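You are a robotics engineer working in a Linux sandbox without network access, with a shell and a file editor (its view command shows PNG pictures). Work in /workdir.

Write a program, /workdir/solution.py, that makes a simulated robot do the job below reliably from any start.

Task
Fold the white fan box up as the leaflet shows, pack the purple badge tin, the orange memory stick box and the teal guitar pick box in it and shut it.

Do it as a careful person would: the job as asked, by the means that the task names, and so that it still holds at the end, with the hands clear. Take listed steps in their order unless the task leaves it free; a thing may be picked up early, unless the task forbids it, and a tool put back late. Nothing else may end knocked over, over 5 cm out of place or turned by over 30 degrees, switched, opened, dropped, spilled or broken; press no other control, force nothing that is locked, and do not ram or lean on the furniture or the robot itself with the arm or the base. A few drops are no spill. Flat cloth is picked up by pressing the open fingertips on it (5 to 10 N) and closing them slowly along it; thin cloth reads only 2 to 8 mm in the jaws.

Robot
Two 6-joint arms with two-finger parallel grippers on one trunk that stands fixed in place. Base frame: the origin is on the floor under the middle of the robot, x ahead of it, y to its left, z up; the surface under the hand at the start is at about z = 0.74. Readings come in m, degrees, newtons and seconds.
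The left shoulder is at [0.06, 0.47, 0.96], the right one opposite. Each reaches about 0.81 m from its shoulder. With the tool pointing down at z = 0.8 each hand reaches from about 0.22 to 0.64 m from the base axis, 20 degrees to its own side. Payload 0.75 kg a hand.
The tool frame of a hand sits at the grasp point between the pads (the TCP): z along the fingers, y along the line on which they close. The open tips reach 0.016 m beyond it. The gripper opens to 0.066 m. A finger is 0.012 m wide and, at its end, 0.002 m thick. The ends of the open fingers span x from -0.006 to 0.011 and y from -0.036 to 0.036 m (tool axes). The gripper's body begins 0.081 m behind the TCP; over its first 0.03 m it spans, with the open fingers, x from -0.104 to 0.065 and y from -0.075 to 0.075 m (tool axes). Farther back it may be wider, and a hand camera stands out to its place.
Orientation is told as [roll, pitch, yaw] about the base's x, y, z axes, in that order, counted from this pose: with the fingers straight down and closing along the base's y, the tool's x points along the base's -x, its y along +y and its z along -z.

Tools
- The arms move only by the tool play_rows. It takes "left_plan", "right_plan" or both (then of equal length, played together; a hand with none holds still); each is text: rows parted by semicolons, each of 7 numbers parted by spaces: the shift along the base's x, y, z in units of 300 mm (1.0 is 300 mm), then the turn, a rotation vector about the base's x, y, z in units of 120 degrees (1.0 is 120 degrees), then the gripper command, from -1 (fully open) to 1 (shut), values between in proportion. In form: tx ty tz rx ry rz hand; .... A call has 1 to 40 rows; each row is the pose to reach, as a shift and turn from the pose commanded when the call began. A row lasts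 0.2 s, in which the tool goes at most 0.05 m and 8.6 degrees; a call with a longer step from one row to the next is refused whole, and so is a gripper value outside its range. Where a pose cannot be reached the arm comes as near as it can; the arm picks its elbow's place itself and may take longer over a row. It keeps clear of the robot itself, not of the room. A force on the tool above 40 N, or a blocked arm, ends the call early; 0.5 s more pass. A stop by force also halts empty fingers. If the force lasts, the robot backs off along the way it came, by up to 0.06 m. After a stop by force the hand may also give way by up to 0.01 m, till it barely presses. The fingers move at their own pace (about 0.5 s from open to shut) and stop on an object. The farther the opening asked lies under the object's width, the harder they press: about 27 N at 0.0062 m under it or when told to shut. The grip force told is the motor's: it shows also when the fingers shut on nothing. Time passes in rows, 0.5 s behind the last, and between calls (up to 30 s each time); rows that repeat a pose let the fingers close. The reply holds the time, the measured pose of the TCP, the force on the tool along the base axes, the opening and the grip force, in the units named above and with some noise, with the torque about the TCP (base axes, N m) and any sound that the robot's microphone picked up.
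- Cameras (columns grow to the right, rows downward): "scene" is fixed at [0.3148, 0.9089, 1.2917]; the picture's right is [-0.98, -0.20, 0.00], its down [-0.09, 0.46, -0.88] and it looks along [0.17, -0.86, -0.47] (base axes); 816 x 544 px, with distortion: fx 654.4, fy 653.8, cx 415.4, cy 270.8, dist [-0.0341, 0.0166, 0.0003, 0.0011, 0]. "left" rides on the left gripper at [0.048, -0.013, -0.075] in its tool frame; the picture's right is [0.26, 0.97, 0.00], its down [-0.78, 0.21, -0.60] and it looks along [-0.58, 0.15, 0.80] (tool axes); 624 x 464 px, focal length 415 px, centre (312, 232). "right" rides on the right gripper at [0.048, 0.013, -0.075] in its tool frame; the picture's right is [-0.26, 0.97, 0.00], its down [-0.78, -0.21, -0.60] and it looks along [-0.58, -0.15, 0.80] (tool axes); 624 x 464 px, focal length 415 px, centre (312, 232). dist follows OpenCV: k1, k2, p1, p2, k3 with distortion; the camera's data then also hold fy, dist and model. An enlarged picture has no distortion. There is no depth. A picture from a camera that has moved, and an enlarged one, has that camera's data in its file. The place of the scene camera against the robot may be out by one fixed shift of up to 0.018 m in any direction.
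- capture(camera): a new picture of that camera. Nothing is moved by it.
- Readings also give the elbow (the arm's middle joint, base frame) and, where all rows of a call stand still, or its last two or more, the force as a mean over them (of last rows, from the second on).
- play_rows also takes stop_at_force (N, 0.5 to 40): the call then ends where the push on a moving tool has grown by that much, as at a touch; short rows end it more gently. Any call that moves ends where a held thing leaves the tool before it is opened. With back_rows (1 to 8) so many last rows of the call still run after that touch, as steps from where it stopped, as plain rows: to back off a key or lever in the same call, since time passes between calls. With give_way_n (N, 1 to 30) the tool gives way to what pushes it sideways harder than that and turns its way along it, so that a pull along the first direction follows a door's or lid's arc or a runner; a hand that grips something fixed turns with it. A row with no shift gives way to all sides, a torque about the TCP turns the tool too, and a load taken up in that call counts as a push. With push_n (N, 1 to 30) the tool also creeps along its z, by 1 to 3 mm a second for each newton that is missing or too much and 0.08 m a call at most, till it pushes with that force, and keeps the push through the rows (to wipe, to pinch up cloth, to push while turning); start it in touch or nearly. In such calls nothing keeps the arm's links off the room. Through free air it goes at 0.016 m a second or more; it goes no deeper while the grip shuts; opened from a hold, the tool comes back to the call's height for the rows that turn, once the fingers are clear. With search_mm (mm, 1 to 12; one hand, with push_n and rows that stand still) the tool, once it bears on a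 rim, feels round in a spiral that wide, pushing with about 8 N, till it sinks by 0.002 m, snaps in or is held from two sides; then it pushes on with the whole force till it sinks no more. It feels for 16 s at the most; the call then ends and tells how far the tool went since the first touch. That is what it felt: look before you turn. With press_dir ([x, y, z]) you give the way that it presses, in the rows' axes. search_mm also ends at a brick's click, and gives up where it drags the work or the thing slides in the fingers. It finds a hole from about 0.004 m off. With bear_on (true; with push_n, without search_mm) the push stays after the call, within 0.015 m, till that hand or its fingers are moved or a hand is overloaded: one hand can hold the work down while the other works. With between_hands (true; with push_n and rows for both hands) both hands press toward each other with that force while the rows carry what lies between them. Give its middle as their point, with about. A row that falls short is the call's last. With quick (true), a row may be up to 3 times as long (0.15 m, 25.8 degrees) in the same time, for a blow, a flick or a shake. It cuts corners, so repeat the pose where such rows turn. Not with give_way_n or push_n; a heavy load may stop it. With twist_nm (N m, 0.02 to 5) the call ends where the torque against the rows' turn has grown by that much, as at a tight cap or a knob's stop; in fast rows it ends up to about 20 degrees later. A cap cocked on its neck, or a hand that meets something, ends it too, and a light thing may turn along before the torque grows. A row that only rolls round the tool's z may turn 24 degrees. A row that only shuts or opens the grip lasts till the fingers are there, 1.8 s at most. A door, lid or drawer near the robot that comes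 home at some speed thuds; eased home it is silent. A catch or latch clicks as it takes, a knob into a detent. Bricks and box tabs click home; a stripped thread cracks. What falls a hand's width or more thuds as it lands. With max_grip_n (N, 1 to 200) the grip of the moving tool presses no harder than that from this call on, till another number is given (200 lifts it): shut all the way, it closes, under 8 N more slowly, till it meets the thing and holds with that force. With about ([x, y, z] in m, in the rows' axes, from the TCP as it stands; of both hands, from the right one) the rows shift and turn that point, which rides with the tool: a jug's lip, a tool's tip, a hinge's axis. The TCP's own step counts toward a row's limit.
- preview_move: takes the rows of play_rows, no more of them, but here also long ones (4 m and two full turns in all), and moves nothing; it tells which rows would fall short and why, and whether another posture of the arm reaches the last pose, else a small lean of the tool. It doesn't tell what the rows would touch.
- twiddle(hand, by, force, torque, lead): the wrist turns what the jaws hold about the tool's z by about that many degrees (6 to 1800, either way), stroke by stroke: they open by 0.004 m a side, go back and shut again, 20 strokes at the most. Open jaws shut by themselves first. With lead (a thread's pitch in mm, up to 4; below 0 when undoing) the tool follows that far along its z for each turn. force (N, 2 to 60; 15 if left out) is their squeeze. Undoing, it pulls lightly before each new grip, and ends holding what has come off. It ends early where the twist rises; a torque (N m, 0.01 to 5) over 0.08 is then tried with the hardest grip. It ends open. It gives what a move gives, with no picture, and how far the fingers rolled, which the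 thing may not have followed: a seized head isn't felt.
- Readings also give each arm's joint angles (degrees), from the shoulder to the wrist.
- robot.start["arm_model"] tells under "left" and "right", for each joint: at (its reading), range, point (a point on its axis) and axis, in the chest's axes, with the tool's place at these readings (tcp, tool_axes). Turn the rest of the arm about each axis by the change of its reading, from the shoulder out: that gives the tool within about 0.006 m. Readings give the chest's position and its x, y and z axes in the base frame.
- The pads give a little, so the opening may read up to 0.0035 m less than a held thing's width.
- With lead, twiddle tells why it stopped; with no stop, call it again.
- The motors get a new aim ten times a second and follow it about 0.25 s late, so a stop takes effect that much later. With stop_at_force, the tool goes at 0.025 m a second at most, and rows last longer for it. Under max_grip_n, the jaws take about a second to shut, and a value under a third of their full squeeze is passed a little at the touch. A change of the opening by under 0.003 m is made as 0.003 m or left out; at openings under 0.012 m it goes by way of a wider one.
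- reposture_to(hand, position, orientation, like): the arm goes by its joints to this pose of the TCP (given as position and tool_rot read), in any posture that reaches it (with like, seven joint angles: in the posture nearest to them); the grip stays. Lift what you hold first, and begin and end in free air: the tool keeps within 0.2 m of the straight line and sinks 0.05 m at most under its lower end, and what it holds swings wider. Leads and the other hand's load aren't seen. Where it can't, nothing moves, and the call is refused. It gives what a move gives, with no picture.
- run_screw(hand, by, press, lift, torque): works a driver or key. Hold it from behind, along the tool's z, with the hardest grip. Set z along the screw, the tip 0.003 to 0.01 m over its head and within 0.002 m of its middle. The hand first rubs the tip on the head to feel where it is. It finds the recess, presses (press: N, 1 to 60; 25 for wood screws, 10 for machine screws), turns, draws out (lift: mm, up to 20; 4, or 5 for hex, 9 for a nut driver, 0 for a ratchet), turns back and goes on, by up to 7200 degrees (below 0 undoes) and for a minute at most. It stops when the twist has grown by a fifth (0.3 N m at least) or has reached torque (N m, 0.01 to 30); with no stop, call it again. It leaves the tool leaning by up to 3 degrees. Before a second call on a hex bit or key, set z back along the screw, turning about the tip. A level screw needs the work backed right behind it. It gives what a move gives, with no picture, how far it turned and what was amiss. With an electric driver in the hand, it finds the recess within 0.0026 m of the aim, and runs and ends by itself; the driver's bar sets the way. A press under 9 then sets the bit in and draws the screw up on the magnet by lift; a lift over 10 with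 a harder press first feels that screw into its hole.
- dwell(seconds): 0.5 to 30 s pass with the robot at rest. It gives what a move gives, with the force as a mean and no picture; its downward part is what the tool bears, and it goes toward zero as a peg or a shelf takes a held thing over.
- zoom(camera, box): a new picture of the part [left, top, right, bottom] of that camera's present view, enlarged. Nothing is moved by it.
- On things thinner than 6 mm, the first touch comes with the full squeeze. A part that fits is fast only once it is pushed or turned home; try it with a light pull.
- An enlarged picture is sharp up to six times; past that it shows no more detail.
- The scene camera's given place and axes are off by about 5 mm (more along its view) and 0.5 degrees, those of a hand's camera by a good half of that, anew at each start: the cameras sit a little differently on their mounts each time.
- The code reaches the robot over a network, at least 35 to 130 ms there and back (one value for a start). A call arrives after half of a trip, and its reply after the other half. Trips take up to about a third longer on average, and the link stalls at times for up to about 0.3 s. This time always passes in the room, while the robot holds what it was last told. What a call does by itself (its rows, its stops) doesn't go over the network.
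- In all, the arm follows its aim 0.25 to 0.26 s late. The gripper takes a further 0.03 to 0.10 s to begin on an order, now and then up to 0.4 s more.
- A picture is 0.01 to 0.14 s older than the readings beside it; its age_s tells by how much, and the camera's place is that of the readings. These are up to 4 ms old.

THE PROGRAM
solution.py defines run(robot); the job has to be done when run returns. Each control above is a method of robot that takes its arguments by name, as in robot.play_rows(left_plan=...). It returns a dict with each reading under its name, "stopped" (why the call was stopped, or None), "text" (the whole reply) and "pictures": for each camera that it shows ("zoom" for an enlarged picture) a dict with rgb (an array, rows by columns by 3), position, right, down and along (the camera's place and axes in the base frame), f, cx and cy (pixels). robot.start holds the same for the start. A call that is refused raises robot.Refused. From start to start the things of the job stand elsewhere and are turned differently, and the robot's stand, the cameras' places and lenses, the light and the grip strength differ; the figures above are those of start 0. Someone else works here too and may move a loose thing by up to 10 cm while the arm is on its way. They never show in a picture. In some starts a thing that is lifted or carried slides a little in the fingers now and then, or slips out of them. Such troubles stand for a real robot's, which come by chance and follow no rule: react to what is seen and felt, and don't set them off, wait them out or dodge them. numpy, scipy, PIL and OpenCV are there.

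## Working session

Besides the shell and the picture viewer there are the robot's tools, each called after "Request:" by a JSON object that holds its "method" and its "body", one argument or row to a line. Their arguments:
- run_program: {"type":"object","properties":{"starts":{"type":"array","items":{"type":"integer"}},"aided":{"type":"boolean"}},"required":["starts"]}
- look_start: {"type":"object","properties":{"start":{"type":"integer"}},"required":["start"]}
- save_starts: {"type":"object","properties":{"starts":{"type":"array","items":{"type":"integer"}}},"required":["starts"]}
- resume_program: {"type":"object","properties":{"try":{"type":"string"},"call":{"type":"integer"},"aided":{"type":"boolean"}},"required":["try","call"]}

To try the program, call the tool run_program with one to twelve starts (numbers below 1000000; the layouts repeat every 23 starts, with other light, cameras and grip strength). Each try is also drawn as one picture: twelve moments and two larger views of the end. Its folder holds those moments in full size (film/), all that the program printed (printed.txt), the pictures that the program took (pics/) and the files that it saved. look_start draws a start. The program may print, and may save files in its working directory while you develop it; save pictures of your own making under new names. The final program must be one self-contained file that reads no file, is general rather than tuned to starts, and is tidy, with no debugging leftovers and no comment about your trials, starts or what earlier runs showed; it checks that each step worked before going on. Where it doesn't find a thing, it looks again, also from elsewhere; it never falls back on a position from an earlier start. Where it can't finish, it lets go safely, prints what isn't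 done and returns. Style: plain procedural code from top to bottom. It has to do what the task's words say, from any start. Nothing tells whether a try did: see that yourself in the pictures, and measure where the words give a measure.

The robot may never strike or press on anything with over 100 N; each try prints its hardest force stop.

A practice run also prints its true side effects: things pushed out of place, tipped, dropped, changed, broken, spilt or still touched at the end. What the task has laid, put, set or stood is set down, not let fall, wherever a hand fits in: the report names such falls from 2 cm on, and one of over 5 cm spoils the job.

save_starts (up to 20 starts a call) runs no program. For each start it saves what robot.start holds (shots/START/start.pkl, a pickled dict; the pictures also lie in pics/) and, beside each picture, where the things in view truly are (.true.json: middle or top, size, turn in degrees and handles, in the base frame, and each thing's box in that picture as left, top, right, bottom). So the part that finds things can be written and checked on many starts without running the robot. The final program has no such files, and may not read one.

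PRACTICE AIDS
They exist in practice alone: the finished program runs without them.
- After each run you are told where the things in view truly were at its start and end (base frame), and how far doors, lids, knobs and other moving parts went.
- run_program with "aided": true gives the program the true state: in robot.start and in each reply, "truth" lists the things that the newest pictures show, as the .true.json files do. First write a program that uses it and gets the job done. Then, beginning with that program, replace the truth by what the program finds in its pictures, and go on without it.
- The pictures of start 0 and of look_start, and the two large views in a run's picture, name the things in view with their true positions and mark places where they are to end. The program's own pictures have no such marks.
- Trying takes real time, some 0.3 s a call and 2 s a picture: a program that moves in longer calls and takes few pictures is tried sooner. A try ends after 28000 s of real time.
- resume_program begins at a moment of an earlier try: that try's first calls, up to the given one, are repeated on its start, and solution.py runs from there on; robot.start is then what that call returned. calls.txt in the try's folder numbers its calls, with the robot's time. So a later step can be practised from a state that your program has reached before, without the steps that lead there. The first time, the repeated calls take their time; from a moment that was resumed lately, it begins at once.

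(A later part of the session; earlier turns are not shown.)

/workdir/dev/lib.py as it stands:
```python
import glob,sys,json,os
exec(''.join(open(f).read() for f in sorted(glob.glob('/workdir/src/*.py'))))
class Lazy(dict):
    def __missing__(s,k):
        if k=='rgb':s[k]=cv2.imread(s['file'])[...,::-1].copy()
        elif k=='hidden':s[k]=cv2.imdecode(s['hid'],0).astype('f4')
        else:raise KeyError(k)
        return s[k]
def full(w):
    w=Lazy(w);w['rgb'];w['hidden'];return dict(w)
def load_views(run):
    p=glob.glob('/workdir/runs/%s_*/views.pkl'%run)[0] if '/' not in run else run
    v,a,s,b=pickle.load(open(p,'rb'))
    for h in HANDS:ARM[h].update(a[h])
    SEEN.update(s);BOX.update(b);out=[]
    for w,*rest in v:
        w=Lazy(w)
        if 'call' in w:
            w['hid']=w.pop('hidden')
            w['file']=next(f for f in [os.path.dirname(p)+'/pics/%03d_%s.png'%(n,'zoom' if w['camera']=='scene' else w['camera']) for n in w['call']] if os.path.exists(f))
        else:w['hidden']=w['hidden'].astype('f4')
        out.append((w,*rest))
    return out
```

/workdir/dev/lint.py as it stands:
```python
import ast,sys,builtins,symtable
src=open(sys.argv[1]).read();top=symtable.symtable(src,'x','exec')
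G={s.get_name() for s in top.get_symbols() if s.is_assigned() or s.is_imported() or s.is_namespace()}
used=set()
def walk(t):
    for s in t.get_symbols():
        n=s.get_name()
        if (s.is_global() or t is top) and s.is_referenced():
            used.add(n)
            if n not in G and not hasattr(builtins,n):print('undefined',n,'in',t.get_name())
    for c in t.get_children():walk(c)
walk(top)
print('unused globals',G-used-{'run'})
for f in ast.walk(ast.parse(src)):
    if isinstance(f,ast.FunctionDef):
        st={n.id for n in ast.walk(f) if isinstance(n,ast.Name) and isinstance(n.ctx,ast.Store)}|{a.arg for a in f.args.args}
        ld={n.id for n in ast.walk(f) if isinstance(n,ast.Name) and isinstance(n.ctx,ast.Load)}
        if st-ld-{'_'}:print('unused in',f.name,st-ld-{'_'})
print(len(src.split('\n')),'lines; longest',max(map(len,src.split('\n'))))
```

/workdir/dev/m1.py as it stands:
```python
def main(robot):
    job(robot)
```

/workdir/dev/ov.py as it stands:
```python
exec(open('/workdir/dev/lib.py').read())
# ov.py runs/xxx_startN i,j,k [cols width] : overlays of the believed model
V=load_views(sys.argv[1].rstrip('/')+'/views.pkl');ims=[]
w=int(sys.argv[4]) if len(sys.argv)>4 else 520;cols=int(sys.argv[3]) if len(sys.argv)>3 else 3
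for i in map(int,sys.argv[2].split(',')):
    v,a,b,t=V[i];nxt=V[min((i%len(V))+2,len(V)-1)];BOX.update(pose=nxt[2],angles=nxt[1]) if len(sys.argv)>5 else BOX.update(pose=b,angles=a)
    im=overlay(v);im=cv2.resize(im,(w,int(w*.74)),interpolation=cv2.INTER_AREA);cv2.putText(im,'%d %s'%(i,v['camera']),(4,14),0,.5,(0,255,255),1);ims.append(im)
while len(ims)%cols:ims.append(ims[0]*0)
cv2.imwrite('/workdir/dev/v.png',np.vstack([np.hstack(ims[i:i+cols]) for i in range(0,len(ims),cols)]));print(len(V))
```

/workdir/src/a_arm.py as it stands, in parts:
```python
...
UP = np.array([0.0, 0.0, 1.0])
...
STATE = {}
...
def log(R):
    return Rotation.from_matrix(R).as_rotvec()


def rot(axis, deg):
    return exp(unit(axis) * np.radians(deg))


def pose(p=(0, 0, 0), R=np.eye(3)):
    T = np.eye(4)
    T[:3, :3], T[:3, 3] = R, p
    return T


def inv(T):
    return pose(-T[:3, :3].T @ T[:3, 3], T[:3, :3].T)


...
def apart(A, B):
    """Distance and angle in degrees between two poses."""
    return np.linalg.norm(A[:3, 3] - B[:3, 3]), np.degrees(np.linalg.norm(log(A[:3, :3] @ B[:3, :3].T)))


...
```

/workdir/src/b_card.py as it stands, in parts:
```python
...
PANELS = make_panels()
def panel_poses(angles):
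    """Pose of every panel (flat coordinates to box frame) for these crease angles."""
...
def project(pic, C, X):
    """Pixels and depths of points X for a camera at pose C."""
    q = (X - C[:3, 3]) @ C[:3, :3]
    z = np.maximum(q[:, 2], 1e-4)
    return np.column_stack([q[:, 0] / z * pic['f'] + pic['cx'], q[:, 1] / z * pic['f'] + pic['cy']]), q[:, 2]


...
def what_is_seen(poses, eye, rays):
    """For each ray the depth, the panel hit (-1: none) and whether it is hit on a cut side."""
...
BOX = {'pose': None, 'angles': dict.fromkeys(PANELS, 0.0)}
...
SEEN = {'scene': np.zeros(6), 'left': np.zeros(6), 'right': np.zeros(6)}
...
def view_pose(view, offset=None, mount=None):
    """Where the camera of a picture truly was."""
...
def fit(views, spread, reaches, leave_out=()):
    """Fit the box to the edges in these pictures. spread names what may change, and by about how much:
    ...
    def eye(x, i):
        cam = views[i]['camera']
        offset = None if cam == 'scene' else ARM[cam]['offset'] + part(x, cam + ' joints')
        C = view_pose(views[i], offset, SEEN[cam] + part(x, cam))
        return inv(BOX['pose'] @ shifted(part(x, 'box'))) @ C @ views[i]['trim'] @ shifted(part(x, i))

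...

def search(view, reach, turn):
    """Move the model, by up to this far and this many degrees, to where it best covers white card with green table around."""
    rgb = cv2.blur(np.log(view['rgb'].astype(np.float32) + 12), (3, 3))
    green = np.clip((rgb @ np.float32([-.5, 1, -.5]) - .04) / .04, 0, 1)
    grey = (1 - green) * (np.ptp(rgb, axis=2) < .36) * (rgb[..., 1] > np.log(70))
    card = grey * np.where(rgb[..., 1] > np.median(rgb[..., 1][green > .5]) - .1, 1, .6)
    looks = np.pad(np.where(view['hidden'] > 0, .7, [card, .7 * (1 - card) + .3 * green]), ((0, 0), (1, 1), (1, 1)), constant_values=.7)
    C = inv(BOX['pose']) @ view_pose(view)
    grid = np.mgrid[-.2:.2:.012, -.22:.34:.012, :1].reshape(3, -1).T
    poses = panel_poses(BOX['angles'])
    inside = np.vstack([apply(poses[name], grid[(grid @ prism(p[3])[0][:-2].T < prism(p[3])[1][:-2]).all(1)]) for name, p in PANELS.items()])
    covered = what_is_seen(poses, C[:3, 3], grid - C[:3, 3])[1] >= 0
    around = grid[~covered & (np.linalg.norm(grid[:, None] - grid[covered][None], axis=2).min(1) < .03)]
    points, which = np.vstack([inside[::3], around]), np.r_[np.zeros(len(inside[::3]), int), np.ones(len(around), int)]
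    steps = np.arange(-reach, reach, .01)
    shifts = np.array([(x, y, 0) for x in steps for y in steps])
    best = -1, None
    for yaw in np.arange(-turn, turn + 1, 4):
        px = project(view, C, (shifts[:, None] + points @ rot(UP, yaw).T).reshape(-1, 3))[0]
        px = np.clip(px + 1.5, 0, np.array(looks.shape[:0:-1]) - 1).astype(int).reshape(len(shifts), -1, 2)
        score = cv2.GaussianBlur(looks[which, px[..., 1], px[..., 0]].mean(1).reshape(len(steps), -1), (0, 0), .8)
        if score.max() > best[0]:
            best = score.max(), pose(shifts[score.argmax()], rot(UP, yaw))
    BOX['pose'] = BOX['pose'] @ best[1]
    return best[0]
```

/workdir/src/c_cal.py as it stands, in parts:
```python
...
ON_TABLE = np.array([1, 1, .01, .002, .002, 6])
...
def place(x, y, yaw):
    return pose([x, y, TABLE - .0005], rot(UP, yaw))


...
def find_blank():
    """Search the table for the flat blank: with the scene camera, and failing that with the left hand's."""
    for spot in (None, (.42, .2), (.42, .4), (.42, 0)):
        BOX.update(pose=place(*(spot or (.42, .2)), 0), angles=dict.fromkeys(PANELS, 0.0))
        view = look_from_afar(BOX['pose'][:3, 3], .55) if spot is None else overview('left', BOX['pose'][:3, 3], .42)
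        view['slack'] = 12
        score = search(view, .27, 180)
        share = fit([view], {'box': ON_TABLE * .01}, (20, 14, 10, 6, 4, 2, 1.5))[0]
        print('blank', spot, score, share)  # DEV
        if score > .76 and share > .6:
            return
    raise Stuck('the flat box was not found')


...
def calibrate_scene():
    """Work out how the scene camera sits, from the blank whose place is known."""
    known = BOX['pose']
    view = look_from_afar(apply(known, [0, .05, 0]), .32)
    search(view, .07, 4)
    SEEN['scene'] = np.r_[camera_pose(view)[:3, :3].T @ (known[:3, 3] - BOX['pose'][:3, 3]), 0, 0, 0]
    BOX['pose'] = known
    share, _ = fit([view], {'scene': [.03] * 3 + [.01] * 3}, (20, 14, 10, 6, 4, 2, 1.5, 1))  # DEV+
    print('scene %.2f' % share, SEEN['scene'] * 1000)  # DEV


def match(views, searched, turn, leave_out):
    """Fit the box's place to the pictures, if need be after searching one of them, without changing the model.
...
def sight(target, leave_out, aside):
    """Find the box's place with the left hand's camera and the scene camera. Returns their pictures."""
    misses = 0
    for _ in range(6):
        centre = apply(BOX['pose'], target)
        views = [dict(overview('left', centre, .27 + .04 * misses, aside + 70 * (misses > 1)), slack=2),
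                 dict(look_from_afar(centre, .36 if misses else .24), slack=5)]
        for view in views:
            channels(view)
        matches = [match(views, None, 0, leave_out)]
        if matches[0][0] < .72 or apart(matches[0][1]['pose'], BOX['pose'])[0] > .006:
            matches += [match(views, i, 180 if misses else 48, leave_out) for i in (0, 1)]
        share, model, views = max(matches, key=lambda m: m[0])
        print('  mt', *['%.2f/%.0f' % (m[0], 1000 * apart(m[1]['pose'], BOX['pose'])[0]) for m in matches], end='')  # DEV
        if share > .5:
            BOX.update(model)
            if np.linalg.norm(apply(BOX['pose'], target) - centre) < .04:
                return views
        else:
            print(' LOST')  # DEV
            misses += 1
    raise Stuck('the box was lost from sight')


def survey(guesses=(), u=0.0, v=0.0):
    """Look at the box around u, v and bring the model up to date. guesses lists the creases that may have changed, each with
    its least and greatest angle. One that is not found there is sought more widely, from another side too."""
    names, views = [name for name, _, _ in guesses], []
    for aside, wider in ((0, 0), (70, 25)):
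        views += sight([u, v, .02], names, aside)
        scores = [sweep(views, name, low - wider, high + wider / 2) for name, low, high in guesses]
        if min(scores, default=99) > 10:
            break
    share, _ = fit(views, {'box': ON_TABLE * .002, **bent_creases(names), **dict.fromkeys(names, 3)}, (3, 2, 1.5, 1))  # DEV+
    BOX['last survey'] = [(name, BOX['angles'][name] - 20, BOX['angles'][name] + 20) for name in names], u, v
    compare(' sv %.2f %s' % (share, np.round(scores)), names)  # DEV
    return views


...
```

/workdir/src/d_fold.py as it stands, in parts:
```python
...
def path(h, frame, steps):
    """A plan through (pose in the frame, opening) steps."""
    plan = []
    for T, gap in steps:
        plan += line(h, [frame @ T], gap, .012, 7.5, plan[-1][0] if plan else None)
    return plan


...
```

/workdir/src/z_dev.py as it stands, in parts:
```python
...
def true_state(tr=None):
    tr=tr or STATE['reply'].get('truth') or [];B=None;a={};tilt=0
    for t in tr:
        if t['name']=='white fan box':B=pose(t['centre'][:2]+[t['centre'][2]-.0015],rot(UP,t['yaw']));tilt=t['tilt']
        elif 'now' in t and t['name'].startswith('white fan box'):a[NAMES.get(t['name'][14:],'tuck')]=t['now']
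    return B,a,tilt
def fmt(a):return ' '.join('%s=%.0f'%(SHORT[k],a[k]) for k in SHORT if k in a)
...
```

```bash
cd /workdir; cat src/e_goods.py
```

```text
# ---------------------------------------------------------------- the goods
# A good's frame: origin in the middle of its underside, x along its length.

GOODS = {'badge tin': (.05, .05, .018), 'memory stick box': (.07, .032, .017), 'pick box': (.052, .038, .017)}
BOARD = .009
# Each good's place u, v in the box, the heading of the fingers there (0: closing along v) and the turns of the grasps that suit it
SLOTS = {'badge tin': (-.027, -.012, 90, range(0, 360, 30)), 'memory stick box': (0, .039, 0, (0, 180)),
         'pick box': (.032, -.012, 90, (0, 180))}


def solid(name):
    """Corner points of a good."""
    length, width, height = GOODS[name]
    if length == width:
        return np.array([(width / 2 * cos(a), width / 2 * sin(a), z) for a in range(0, 360, 10) for z in (0, height)])
    return corners((-length / 2, length / 2), (-width / 2, width / 2), (0, height))


def colours(view):
    """Masks of what has the colour of each good, of the board and of the table."""
    r, g, b = np.log(cv2.GaussianBlur(view['rgb'].astype(np.float32), (0, 0), 1) + 12).transpose(2, 0, 1)
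    red, blue = r - g, b - g
    return {'badge tin': (blue > .27) & (blue > red + .05), 'memory stick box': (red > .55) & (blue < -.2) & (r > 4.3),
            'pick box': (red < -.38) & (np.abs(blue) < .17), 'board': (red > .1) & (blue < -.05),
            'table': (red > -.42) & (red + blue < -.12) & (red < .05) & (blue > -.45)}


def on_plane(view, px, z):
    C = view_pose(view)
    rays = pixel_rays(view, C, np.asarray(px, float))
    return C[:3, 3] + rays * ((z - C[2, 3]) / np.minimum(rays[:, 2], -.05))[:, None]


def fit_outline(view, name, px, z):
    """Pose of a good, resting at height z, whose outline matches the hull of these pixels; and the misfit in mm.
    Its sides may be too dark to show their colour."""
    C = view_pose(view)
    ways = np.array([(cos(a), sin(a)) for a in range(0, 360, 10)])
    extreme = px[(px @ ways.T).argmax(0)]
    blocked = cv2.dilate(np.pad(view['hidden'][1:-1, 1:-1], 1, constant_values=1), np.ones((7, 7), np.uint8))
    whole = blocked[extreme[:, 1], extreme[:, 0]] == 0
    middle = on_plane(view, [extreme.mean(0)], z + .012)[0]
    per_mm = view['f'] / project(view, C, middle[None])[1][0] / 1000

    def at(x):
        return pose([middle[0] + x[0] / 1000, middle[1] + x[1] / 1000, z], rot(UP, x[2]))

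    def misfit(x):
        model = project(view, C, apply(at(x), solid(name)))[0] @ ways.T
        seen, top, sides = (extreme * ways).sum(1) + .5, model[1::2].max(0), model.max(0)
        return np.r_[(np.maximum(seen - sides, 0) + whole * np.minimum(seen - top, 0)) / per_mm, x[:2] * .02]
    best = min((least_squares(misfit, [0, 0, yaw], loss='soft_l1', max_nfev=25) for yaw in (1, 46, 91, 136)), key=lambda r: r.cost)
    return at(best.x), np.sqrt((best.fun ** 2).sum() / whole.sum()) if whole.mean() > .4 else np.inf


def locate(view, name):
    """The pose of a good in this picture, or None."""
    masks = colours(view)
    mask = cv2.morphologyEx((masks[name] & (view['hidden'] == 0)).astype(np.uint8), cv2.MORPH_OPEN, np.ones((2, 2), np.uint8))
    reach = int(.012 * view['f'] / (view_pose(view)[2, 3] - TABLE - .02))
    _, labels, stats, _ = cv2.connectedComponentsWithStats(cv2.dilate(mask, np.ones((reach, reach), np.uint8)))
    for label in 1 + np.argsort(-stats[1:, cv2.CC_STAT_AREA])[:4]:
        px = np.argwhere((labels == label) & (mask > 0))[:, ::-1]
        x, y, _ = on_plane(view, [px.mean(0)], TABLE + .02)[0]
        if len(px) < 150 or not (.2 < x < .8 and abs(y) < .7):
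            continue
        hull = cv2.fillConvexPoly(np.zeros_like(mask), cv2.convexHull(px.astype(np.int32)), 1)
        around = (cv2.dilate(hull, np.ones((2 * reach, 2 * reach), np.uint8)) > hull) & (view['hidden'] == 0)
        on_board = masks['board'][around].sum() > .5 * around.sum()
        T, misfit = fit_outline(view, name, px, TABLE + (THICK if on_card([x, y, TABLE]) else BOARD * on_board))
        print('m%.1f' % misfit, end=' ')  # DEV
        if misfit < 4:
            return T
    return None


def on_card(point):
    u, v, _ = apply(inv(BOX['pose']), point)
    return abs(u) < .085 and -.06 < v < .27


def find_good(name, last=None):
    """Look for a good where it was last seen, then over the rest of the table."""
    spots = [(.42, -.13), (.4, .1), (.42, -.28), (.37, .33), (.55, -.1), (.55, .15), (.33, -.1)]
    for aside in (0, 70):
        for spot in ([] if last is None else [last[:2, 3]]) + spots:
            h = 'left' if spot[1] > .05 else 'right'
            make_way(h)
            T = locate(overview(h, np.r_[spot, TABLE + .01], .25 if isinstance(spot, np.ndarray) else .34, aside), name)
            if T is not None:
                good_error(name, T)  # DEV
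                return T
    raise Stuck('the %s was not found' % name)


def make_way(h):
    """Park the other hand, if it is near the middle."""
    other = HANDS[h == 'left']
    if abs(aim(other)[1, 3]) < .33 or aim(other)[2, 3] < .95:
        park(other)


def grasp(turn, tilt, sway=0):
    """Tool pose in a good's frame; at turn 0 the fingers close across its width."""
    R = rot(UP, turn) @ rot([1, 0, 0], sway) @ rot([0, 1, 0], tilt) @ DOWN
    return pose([0, 0, .0055 + .004 * abs(sin(tilt)) + .01 * abs(sin(sway))] - R @ [.0025, 0, TIP], R)


def easiest(h, options):
    """Of a dict of tool poses, the joint room and key of the one that the arm takes most easily."""
    rated = [(min(joint_room(h, q), joint_room(h, ik(h, lifted(T, .07), q)), 15), np.abs(q - ARM[h]['q']).max(), key)
             for key, T in options.items() for q in postures(h, T) if q[4] > 0]
    return max(rated, default=(-99, 0, None), key=lambda r: r[0] - r[1] / 60)[::2]


def plan_packing(name, T):
    """The grasp with which the left hand takes a good and, in the box frame, the tool pose in which it sets it down; or None."""
    u, v, closing, turns = SLOTS[name]
    room, turn = easiest('left', {turn: T @ grasp(turn, 0) for turn in turns})
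    slots = {spin: pose([u, v, THICK]) @ grasp(spin, 0) for spin in (closing, closing + 180)}
    return (grasp(turn, 0), slots[easiest('left', {spin: BOX['pose'] @ S for spin, S in slots.items()})[1]]) if room > 3 else None


def free_spot():
    """A bare spot of the table that both hands reach."""
    make_way('left')
    view = overview('left', np.array([.34, .09, TABLE]), .33)
    bare = np.pad(colours(view)['table'] & (view['hidden'] == 0), 1)
    disc = np.array([(r * cos(a), r * sin(a), 0) for r in (.012, .028, .046) for a in range(0, 360, 12)])
    spots = [np.array([x, y, TABLE]) for x in np.arange(.3, .41, .02) for y in np.arange(0, .2, .015)]
    for spot in sorted(spots, key=lambda p: np.linalg.norm(p - shoulder('right'))):
        px = np.clip(project(view, view_pose(view), spot + disc)[0] + 1.5, 0, np.array(bare.shape[::-1]) - 1).astype(int)
        if np.hypot(*(spot - shoulder('left'))[:2]) < .53 and bare[px[:, 1], px[:, 0]].mean() > .97:
            return spot
    raise Stuck('there is no bare spot between the hands')


def plan_relay(name, T, spot):
    """The hand and grasp that take a good from where it lies, and the tool pose in which they set it on this spot."""
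    length, width, _ = GOODS[name]
    turns = range(0, 360, 30 if length == width else 90 if length < .055 else 180)
    for sway, steepest in ((0, 25), (0, 33), (8, 33), (15, 33), (15, 41)):
        rated = []
        for h in HANDS:
            for tilt in (t for t in (0, 15, -15, 25, -25, 33, -33, 41, -41) if abs(t) <= steepest):
                goals = {spin: pose(spot) @ grasp(spin, tilt) for spin in range(0, 360, 20)}
                here, turn = easiest(h, {(turn, s): T @ grasp(turn, tilt, s) for turn in turns for s in {sway, -sway}})
                there, spin = easiest(h, goals)
                if min(here, there) > 2:
                    rated.append((min(here, there) - abs(tilt), h, grasp(turn[0], tilt, turn[1]), goals[spin]))
        if rated:
            return max(rated, key=lambda r: r[0])[1:]
    raise Stuck('the %s is out of reach' % name)


def take(h, name, T, G):
    """Pick a good up with this grasp. Returns the tool pose in which it was taken, or None if the hand is empty."""
    make_way(h)
    travel(h, choose(h, [[T @ G @ pose([0, 0, -.06]), T @ G]])[1], OPEN, .06)
    seen = locate(look(h), name)
    if seen is None or apart(seen, T)[0] > .03:
        return None
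    good_error(name, seen)  # DEV
    length, width, _ = GOODS[name]
    turn = (heading((inv(T) @ seen)[:, 0]) + 90) % 180 - 90
    if abs(turn) > 25 and length != width:
        return None
    T = pose(seen[:3, 3], T[:3, :3] @ rot(UP, turn * (length != width)))
    across_it = length if abs(G[0, 1]) > .7 else width
    move(h, [T @ G @ pose([0, 0, -.035]), T @ G @ pose([0, 0, -.018]), T @ G], min(across_it + .022, OPEN), step=.012)
    settle(h, .0015)
    move(h, [T @ G] * 7, 0, max_grip_n=10)
    say('took %s' % name, h)  # DEV
    if abs(opening(h) + .001 - across_it) > .006:
        release(h)
        return None
    ARM[h]['load'] = [apply(inv(G), solid(name) * [1.15, 1.15, 1])]
    move(h, [lifted(T @ G, .02), lifted(T @ G, .06)], step=.015)
    return T @ G


def release(h):
    move(h, [aim(h)] * 3, min(opening(h) + .009, OPEN))
    move(h, [aim(h) @ pose([0, 0, -.025]), lifted(aim(h), .07)], step=.015)
    ARM[h]['load'] = []


def go_over(h, T):
    travel(h, choose(h, [[lifted(T, .06), T]])[1], clear=.06)


def set_down(h, T):
    """Lower what the hand holds, if it is still there, until the tool is at this pose, and let go."""
    if opening(h) > .02:
        move(h, [lifted(T, .02), lifted(T, .005)], step=.012)
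        settle(h, .0015)
        move(h, [T] * 3, push=-1.5 * UP)
        say('set', h)  # DEV
    release(h)


def is_packed(name, T):
    u, v, _ = apply(inv(BOX['pose']) @ T, solid(name)).T
    return np.abs(u).max() < .068 and v.min() > -.047 and v.max() < .063
```

```bash
cd /workdir; python3 dev/ov.py runs/090_start3 -14,-13,-4,-3 2 700; tail -32 runs/090_start3/log.txt | cut -c1-200
```

```text
67
  sv 0.77 0.75 [95.] sR=71 |pe 10 -2 -0.5 TRUE feL=-13(0) beL=-13(0)
r0.99/1 r1.00/0 ENDED stopped in row 13 (left hand): the force on the tool passed its limit 
sR 71>165 rm25 an42 (49/0) t235 sR=143 feL=-13 feR=-14 beL=-13 beR=-14 @[-7 3] | tip [53 2 8] err [0 0 0] F [2 1 8] gap 18/3N
  sv 0.79 0.66 [64.] sR=78 |pe 10 -2 -0.6 TRUE feR=-8(0) feL=-13(0) beR=-8(0) beL=-13(0)
r0.77/2 r0.78/0 sR 78>165 rm25 an42 (48/0) t254 sR=151 feL=-13 feR=-35 beL=-13 beR=-35 @[-6 1] | tip [52 2 7] err [8 -1 5] F [8 -10 34] gap 15/12N
ENDED stopped in row 1 (left hand): the force on the tool passed its limit a
  sv 0.60 0.55 [36.] sR=83 |pe 31 -5 -0.3 TRUE feR=-14(0) beR=-14(0) feL=-13(0) sL=85(89) beL=-13(0)
== raise_sides t261 box 450 377 -115 sL=85 sR=84 feL=-13 feR=-14 beL=-13 beR=-14
SAVED t2 call 163
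r0.12/3 MOVED
  sv 0.53 0.52 []  |pe 26 -3 -0.7 TRUE feR=-14(0) feL=-13(0) sL=85(89) beR=-14(0) beL=-13(0)
r0.12/2 carried rm25 t277 sL=66 feL=-9 feR=-14 beL=-10 beR=-14 @[-59 26] | tip [-91 -0 77] err [2 -0 -6] F [-0 0 -4] gap 28/0N
LOST 0.06
LOST 0.07
LOST 0.10
LOST 0.06
Stopped: the box was lost from sight. Not done: fold ears, crease front, fold front, pack goods, fold wings, fold tuck, shut.
Traceback (most recent call last):
  File "solution.py", line 1864, in job
    step()
    ~~~~^^
  File "solution.py", line 1692, in fold_ears
    bring(FOR_FRONT)
    ~~~~~^^^^^^^^^^^
  File "solution.py", line 1660, in bring
    survey()
    ~~~~~~^^
  File "solution.py", line 903, in survey
    raise Stuck('the box was lost from sight')
<run_path>.Stuck: the box was lost from sight
SAVED tX call 187
SAVED state call 195
```

View /workdir/dev/v.png

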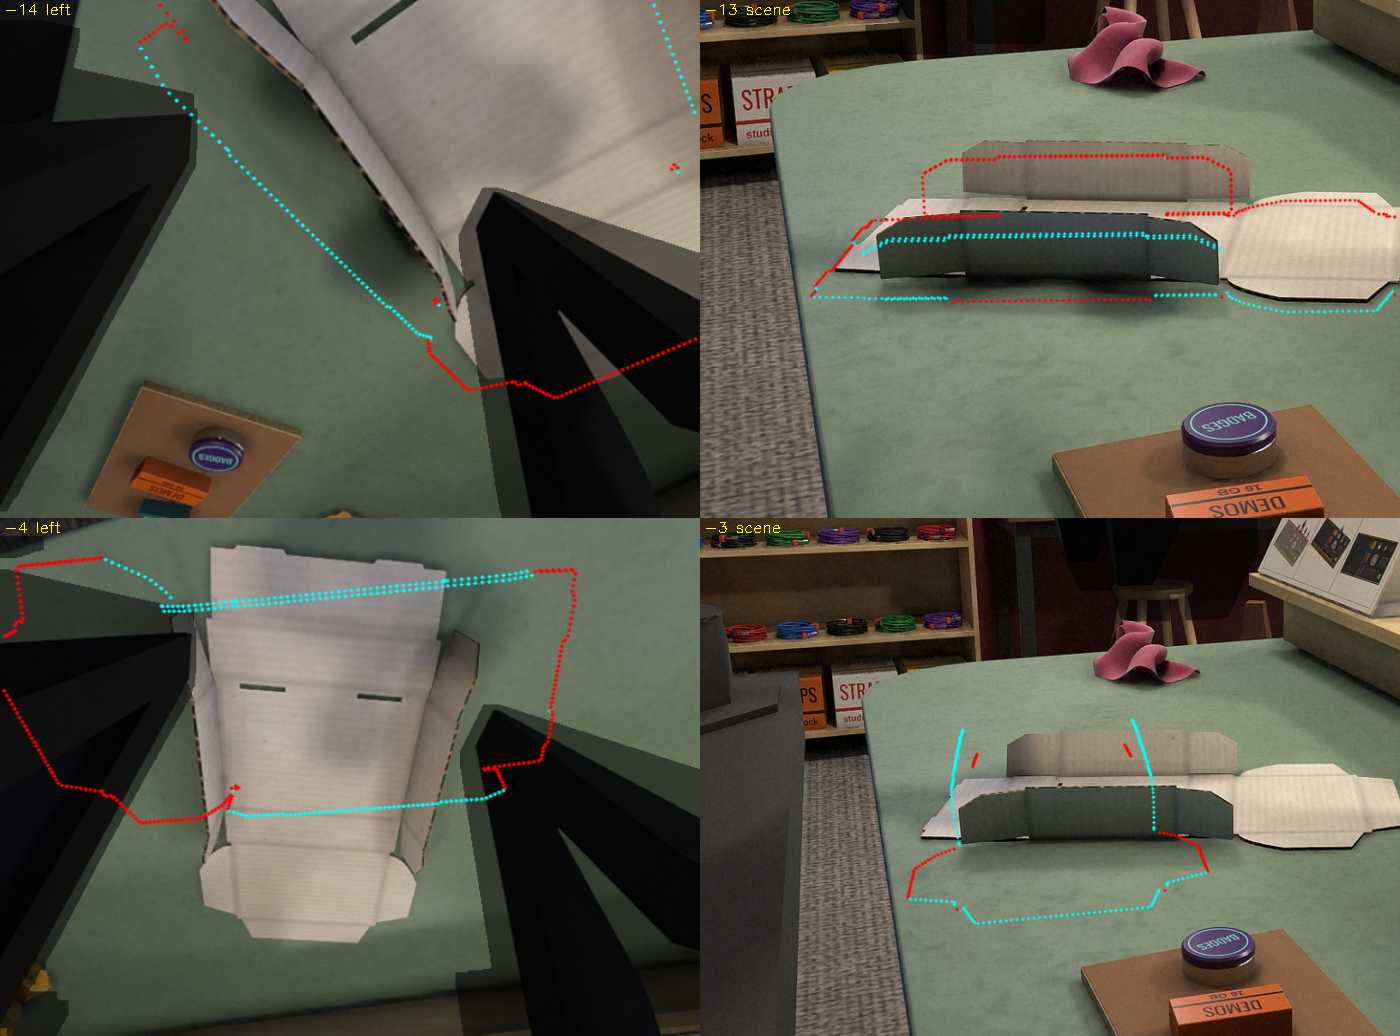

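```bash
cd /workdir; cat > dev/bs.py <<'EOF'
exec(open('/workdir/dev/lib.py').read())
import time
# benchmark of search on saved survey pairs
rng=np.random.default_rng(int(sys.argv[1]));N=int(sys.argv[2]);res=[]
for run in sys.argv[3:]:
    V=load_views('runs/%s/views.pkl'%run)
    pairs=[i for i in range(20,len(V)-2) if V[i][0]['camera']=='left' and V[i+1][0]['camera']=='scene']
    for i in sorted(rng.choice(pairs,min(N,len(pairs)),replace=False)):
        _,a,b,t=V[i+2];SEEN.update(V[i+2][0]['seen'])
        views=[dict(full(V[i][0]),slack=2,trim=np.eye(4)),dict(full(V[i+1][0]),slack=5,trim=np.eye(4))]
        BOX.update(pose=b,angles=dict(a))
        sh0,m0,_=match(views,None,0,[])
        if sh0<.6 or apart(m0['pose'],b)[0]>.004:continue
        d=rng.uniform(-.07,.07,2);y=rng.uniform(-25,25)
        BOX.update(pose=b@pose([*d,0],rot(UP,y)));out=[]
        for s in (0,1):
            t0=time.time();sh,m,vs=match(views,s,48,[]);e=apart(m['pose'],b);out.append((sh,e[0]*1000,e[1],time.time()-t0))
        best=max(out);res.append([o[1]<4 and o[2]<2 for o in out+[best]])
        if not all(res[-1]):print(run,i,'%.2f'%sh0,fmt({k:x for k,x in a.items() if x>20}),*['| %.2f %.0f %.0f %.1fs'%o for o in out])
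print(len(res),np.mean(res,0))
EOF
time python3 dev/bs.py 0 8 090_start3 090_start2 090_start7 090_start8 087_start1 087_start4
```

```text
Traceback (most recent call last):
  File "/workdir/dev/bs.py", line 9, in <module>
    _,a,b,t=V[i+2];SEEN.update(V[i+2][0]['seen'])
                               ~~~~~~~~~^^^^^^^^
  File "<string>", line 7, in __missing__
KeyError: 'seen'

real	0m0.514s
user	0m0.563s
sys	0m0.124s
```

```bash
cd /workdir; sed -i "s/;SEEN.update(V\[i+2\]\[0\]\['seen'\])//" dev/bs.py; time python3 dev/bs.py 0 8 090_start3 090_start2 090_start7 090_start8 087_start1 087_start4
```

```text
090_start3 29 0.82 sL=81 | 0.62 12 3 0.9s | 0.82 4 0 0.9s
090_start3 33 0.79 sL=85 | 0.77 7 0 0.9s | 0.79 1 0 0.9s
090_start3 41 0.68 sL=87 sR=34 | 0.68 1 0 0.9s | 0.31 36 2 0.8s
090_start3 49 0.69 sL=87 sR=78 | 0.69 1 0 0.9s | 0.07 118 37 0.8s
090_start2 60 0.69 sL=86 sR=34 | 0.69 1 0 0.9s | 0.09 34 8 0.9s
090_start2 97 0.85 sL=83 sR=85 feL=83 beL=83 beR=84 | 0.23 5 5 0.9s | 0.86 1 0 1.0s
090_start2 104 0.85 sL=82 sR=87 feL=83 feR=83 beL=82 beR=83 I=22 | 0.13 24 6 1.1s | 0.85 1 0 0.9s
090_start2 120 0.70 sL=82 sR=86 feL=83 feR=84 beL=83 beR=84 T=43 I=45 | 0.07 39 64 0.9s | 0.69 2 0 0.9s
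090_start7 47 0.71 sL=84 | 0.59 10 3 0.8s | 0.72 5 0 1.0s
090_start7 59 0.78 sL=85 sR=74 | 0.79 0 0 0.9s | 0.08 58 17 0.9s
090_start7 119 0.79 sL=83 sR=85 feL=84 feR=84 beL=83 beR=84 F=38 T=27 I=47 | 0.04 35 33 1.1s | 0.29 15 2 0.9s
090_start7 123 0.72 sL=89 sR=89 feL=89 feR=89 beL=83 beR=84 F=90 T=87 I=93 | 0.68 1 0 1.0s | 0.03 136 38 0.9s
090_start7 165 0.69 sL=90 sR=88 feL=89 feR=89 beL=83 beR=85 F=89 T=87 I=93 wL=90 wR=28 | 0.69 1 0 0.9s | 0.09 221 49 0.8s
090_start7 188 0.73 sL=90 sR=89 feL=89 feR=89 beL=83 beR=86 F=93 T=86 I=93 wL=91 wR=94 tk=60 | 0.18 22 6 0.9s | 0.07 95 8 0.9s
090_start8 45 0.79 sL=82 | 0.80 5 0 0.9s | 0.79 4 0 1.0s
090_start8 49 0.79 sL=86 | 0.79 1 0 0.9s | 0.78 5 0 0.9s
090_start8 74 0.65 sL=86 sR=84 | 0.65 1 0 1.0s | 0.58 4 0 1.0s
090_start8 127 0.81 sL=83 sR=85 feL=84 feR=85 beL=83 beR=83 F=39 T=25 I=45 | 0.05 29 36 0.9s | 0.16 32 4 0.9s
087_start1 37 0.79 sL=85 | 0.79 4 0 1.0s | 0.79 4 0 1.2s
087_start1 109 0.85 sL=81 sR=83 feL=83 feR=84 beL=82 beR=82 F=42 T=26 I=45 | 0.03 47 47 0.9s | 0.69 6 0 1.0s
087_start1 167 0.86 sL=89 sR=89 feL=89 feR=89 beL=83 beR=83 F=90 T=87 I=93 wL=93 wR=93 tk=22 | 0.23 38 1 0.9s | 0.86 1 0 1.0s
087_start1 181 0.77 sL=88 sR=89 feL=89 feR=89 beL=83 beR=82 F=89 T=88 I=93 B=89 Lid=87 wL=94 wR=93 tk=93 | 0.36 10 0 0.9s | 0.80 1 0 1.0s
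087_start4 101 0.69 sL=85 sR=87 feL=83 feR=84 beL=82 beR=83 I=41 | 0.46 24 0 0.9s | 0.68 0 0 1.1s
087_start4 172 0.73 sL=89 sR=89 feL=89 feR=89 beL=84 beR=84 F=91 T=87 I=93 wL=92 wR=89 | 0.61 17 0 1.0s | 0.34 54 1 1.3s
087_start4 184 0.73 sL=89 sR=89 feL=89 feR=89 beL=83 beR=85 F=94 T=88 I=93 wL=92 wR=89 tk=59 | 0.30 11 3 1.0s | 0.15 89 3 0.9s
44 [0.61 0.61 0.77]
real	1m45.701s
user	2m24.348s
sys	0m2.063s
```

```bash
cd /workdir; python3 - <<'EOF'
s=open('src/b_card.py').read()
i=s.index('def search(view, reach, turn):')
s=s[:i]+'''def card_likeness(view):
    """Per pixel, from -1 to 1 and with a border of 0: how much it looks like card that lies, like card that stands
    (which may be in deep shade) and like the table."""
    rgb = cv2.blur(np.log(view['rgb'].astype(np.float32) + 12), (3, 3))
    green = np.clip((rgb @ np.float32([-.5, 1, -.5]) - .04) / .04, 0, 1)
    shade = np.median(rgb[..., 1][(green > .5) & (view['hidden'] == 0)]) - rgb[..., 1]
    plain = np.ptp(rgb, axis=2) < .36
    card = (1 - green) * plain * (rgb[..., 1] > np.log(70)) * np.where(shade < .1, 1, .75)
    maps = 2 * card - 1, np.maximum(2 * card - 1, np.clip(6 * (shade - .35), -1, .4)), .5 * green - card
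    return np.pad(maps * (view['hidden'] == 0), ((0, 0), (1, 1), (1, 1)))


def surface(eye):
    """Points that a camera at eye sees of the model and of the table around it, and which of the three looks each should have."""
    grid = np.mgrid[-.26:.26:.013, -.28:.4:.013, :1].transpose(1, 2, 3, 0)[:, :, 0]
    rays, poses = grid.reshape(-1, 3) - eye, panel_poses(BOX['angles'])
    depth, panel, _ = what_is_seen(poses, eye, rays)
    covered = panel >= 0
    keep = cv2.dilate(covered.reshape(grid.shape[:2]).astype(np.uint8), np.ones((5, 5), np.uint8)).ravel() > 0
    stands = np.array([abs(T[2, 2]) < .8 for T in poses.values()])
    return (eye + rays * np.where(covered, depth, 1)[:, None])[keep], np.where(covered, stands[panel], 2)[keep]


def search(view, reach, turn):
    """Move the model, by up to this far and this many degrees, to where it best covers white card with green table around.
    Returns how well it does, up to 1."""
    looks = card_likeness(view)
    for reach, step, turn, turn_step in ((reach, .012, turn, 5), (.021, .003, min(turn, 6), 1.5)):
        C = inv(BOX['pose']) @ view_pose(view)
        steps = np.arange(-reach, reach + step / 2, step)
        shifts = np.array([(x, y, 0) for x in steps for y in steps])
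        best = -np.inf, None
        for yaw in np.arange(-turn, turn + .1, turn_step):
            points, which = surface(rot(UP, -yaw) @ C[:3, 3])
            px = project(view, C, (shifts[:, None] + points @ rot(UP, yaw).T).reshape(-1, 3))[0]
            px = np.clip(px + 1.5, 0, np.array(looks.shape[:0:-1]) - 1).astype(int).reshape(len(shifts), -1, 2)
            score = looks[which, px[..., 1], px[..., 0]].mean(1)
            if score.max() > best[0]:
                best = score.max(), pose(shifts[score.argmax()], rot(UP, yaw))
        BOX['pose'] = BOX['pose'] @ best[1]
    return best[0]
'''
open('src/b_card.py','w').write(s)
EOF
time python3 dev/bs.py 0 8 090_start3 090_start2 090_start7 090_start8 087_start1 087_start4
```

```text
090_start3 29 0.82 sL=81 | 0.82 4 0 1.3s | 0.82 4 0 1.6s
090_start3 33 0.79 sL=85 | 0.79 6 0 1.4s | 0.80 1 0 1.5s
090_start2 60 0.69 sL=86 sR=34 | 0.69 1 0 1.5s | 0.50 10 2 1.5s
090_start2 120 0.70 sL=82 sR=86 feL=83 feR=84 beL=83 beR=84 T=43 I=45 | 0.69 2 0 1.1s | 0.74 9 0 1.3s
090_start7 47 0.71 sL=84 | 0.72 5 0 1.3s | 0.72 5 0 1.5s
090_start8 45 0.79 sL=82 | 0.79 2 0 1.2s | 0.79 4 0 1.4s
44 [0.93 0.91 0.93]
real	2m12.935s
user	3m15.839s
sys	0m2.610s
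```

```bash
cd /workdir; cat > dev/t2.py <<'EOF'
exec(open('/workdir/dev/lib.py').read())
import time
for run in sorted(glob.glob('runs/090*')+glob.glob('runs/087*')):
    if not os.path.exists(run+'/views.pkl'):continue
    V=load_views(run+'/views.pkl');SEEN['scene']=np.zeros(6)
    v=dict(full(V[0][0]),slack=12,trim=np.eye(4));BOX.update(pose=place(.42,.2,0),angles=dict.fromkeys(PANELS,0.));STATE['reply']={'truth':V[0][3]}
    t0=time.time();s=search(v,.27,180);B=true_state()[0];e0=apart(B,BOX['pose'])
    sh=fit([v], {'box': ON_TABLE * .01}, (20, 14, 10, 6, 4, 2, 1.5))[0]
    print(run,'%.2f %.2f'%(s,sh),'%.3f %.1f'%e0,'%.3f %.1f'%apart(B,BOX['pose']),'%.1fs'%(time.time()-t0))
EOF
python3 dev/t2.py; grep -h "^blank" runs/090*/log.txt
```

```text
runs/087_start1 0.82 0.92 0.032 1.0 0.007 0.2 8.3s
runs/087_start2 0.83 0.82 0.024 0.5 0.018 0.3 8.0s
runs/087_start3 0.81 0.86 0.032 0.5 0.011 0.3 7.5s
runs/087_start4 0.84 0.93 0.025 1.0 0.016 0.6 7.3s
runs/090_start2 0.83 0.82 0.024 0.5 0.018 0.3 7.3s
runs/090_start3 0.81 0.86 0.032 0.5 0.011 0.2 7.2s
runs/090_start5 0.82 0.89 0.011 1.0 0.008 0.5 8.0s
runs/090_start6 0.80 0.95 0.038 0.0 0.022 0.3 7.0s
runs/090_start7 0.83 0.69 0.004 0.5 0.008 0.4 7.3s
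runs/090_start8 0.80 0.89 0.022 1.0 0.012 0.7 7.1s
runs/090_start9 0.84 0.75 0.024 0.0 0.012 0.1 7.2s
blank None 0.8966092469495408 0.9430051813471503
blank None 0.9196835629816277 0.7874396135265701
blank None 0.8641514662786276 0.7872340425531915
blank None 0.8924334154036471 0.8228782287822878
blank None 0.8475358226908856 0.9326923076923077
blank None 0.8999249105153123 0.6625386996904025
blank None 0.8550345036254673 0.8931034482758621
blank None 0.8914847262616294 0.7532133676092545
```

```bash
cd /workdir; python3 - <<'EOF'
s=open('src/c_cal.py').read()
s=s.replace("if score > .76 and share > .6:","if score > .6 and share > .55:").replace("search(view, .07, 4)","search(view, .07, 5)")
s=s.replace("""    names, views = [name for name, _, _ in guesses], []
""","""    names, views = [name for name, _, _ in guesses], []
    BOX['angles'].update({name: (low + high) / 2 for name, low, high in guesses})
""")
s=s.replace("match(views, i, 180 if misses else 48, leave_out)","match(views, i, 180 if misses else 45, leave_out)")
open('src/c_cal.py','w').write(s)
EOF
python3 dev/build.py dev/m1.py; python3 dev/lint.py solution.py | grep undefined
```

```text
(no output)
```

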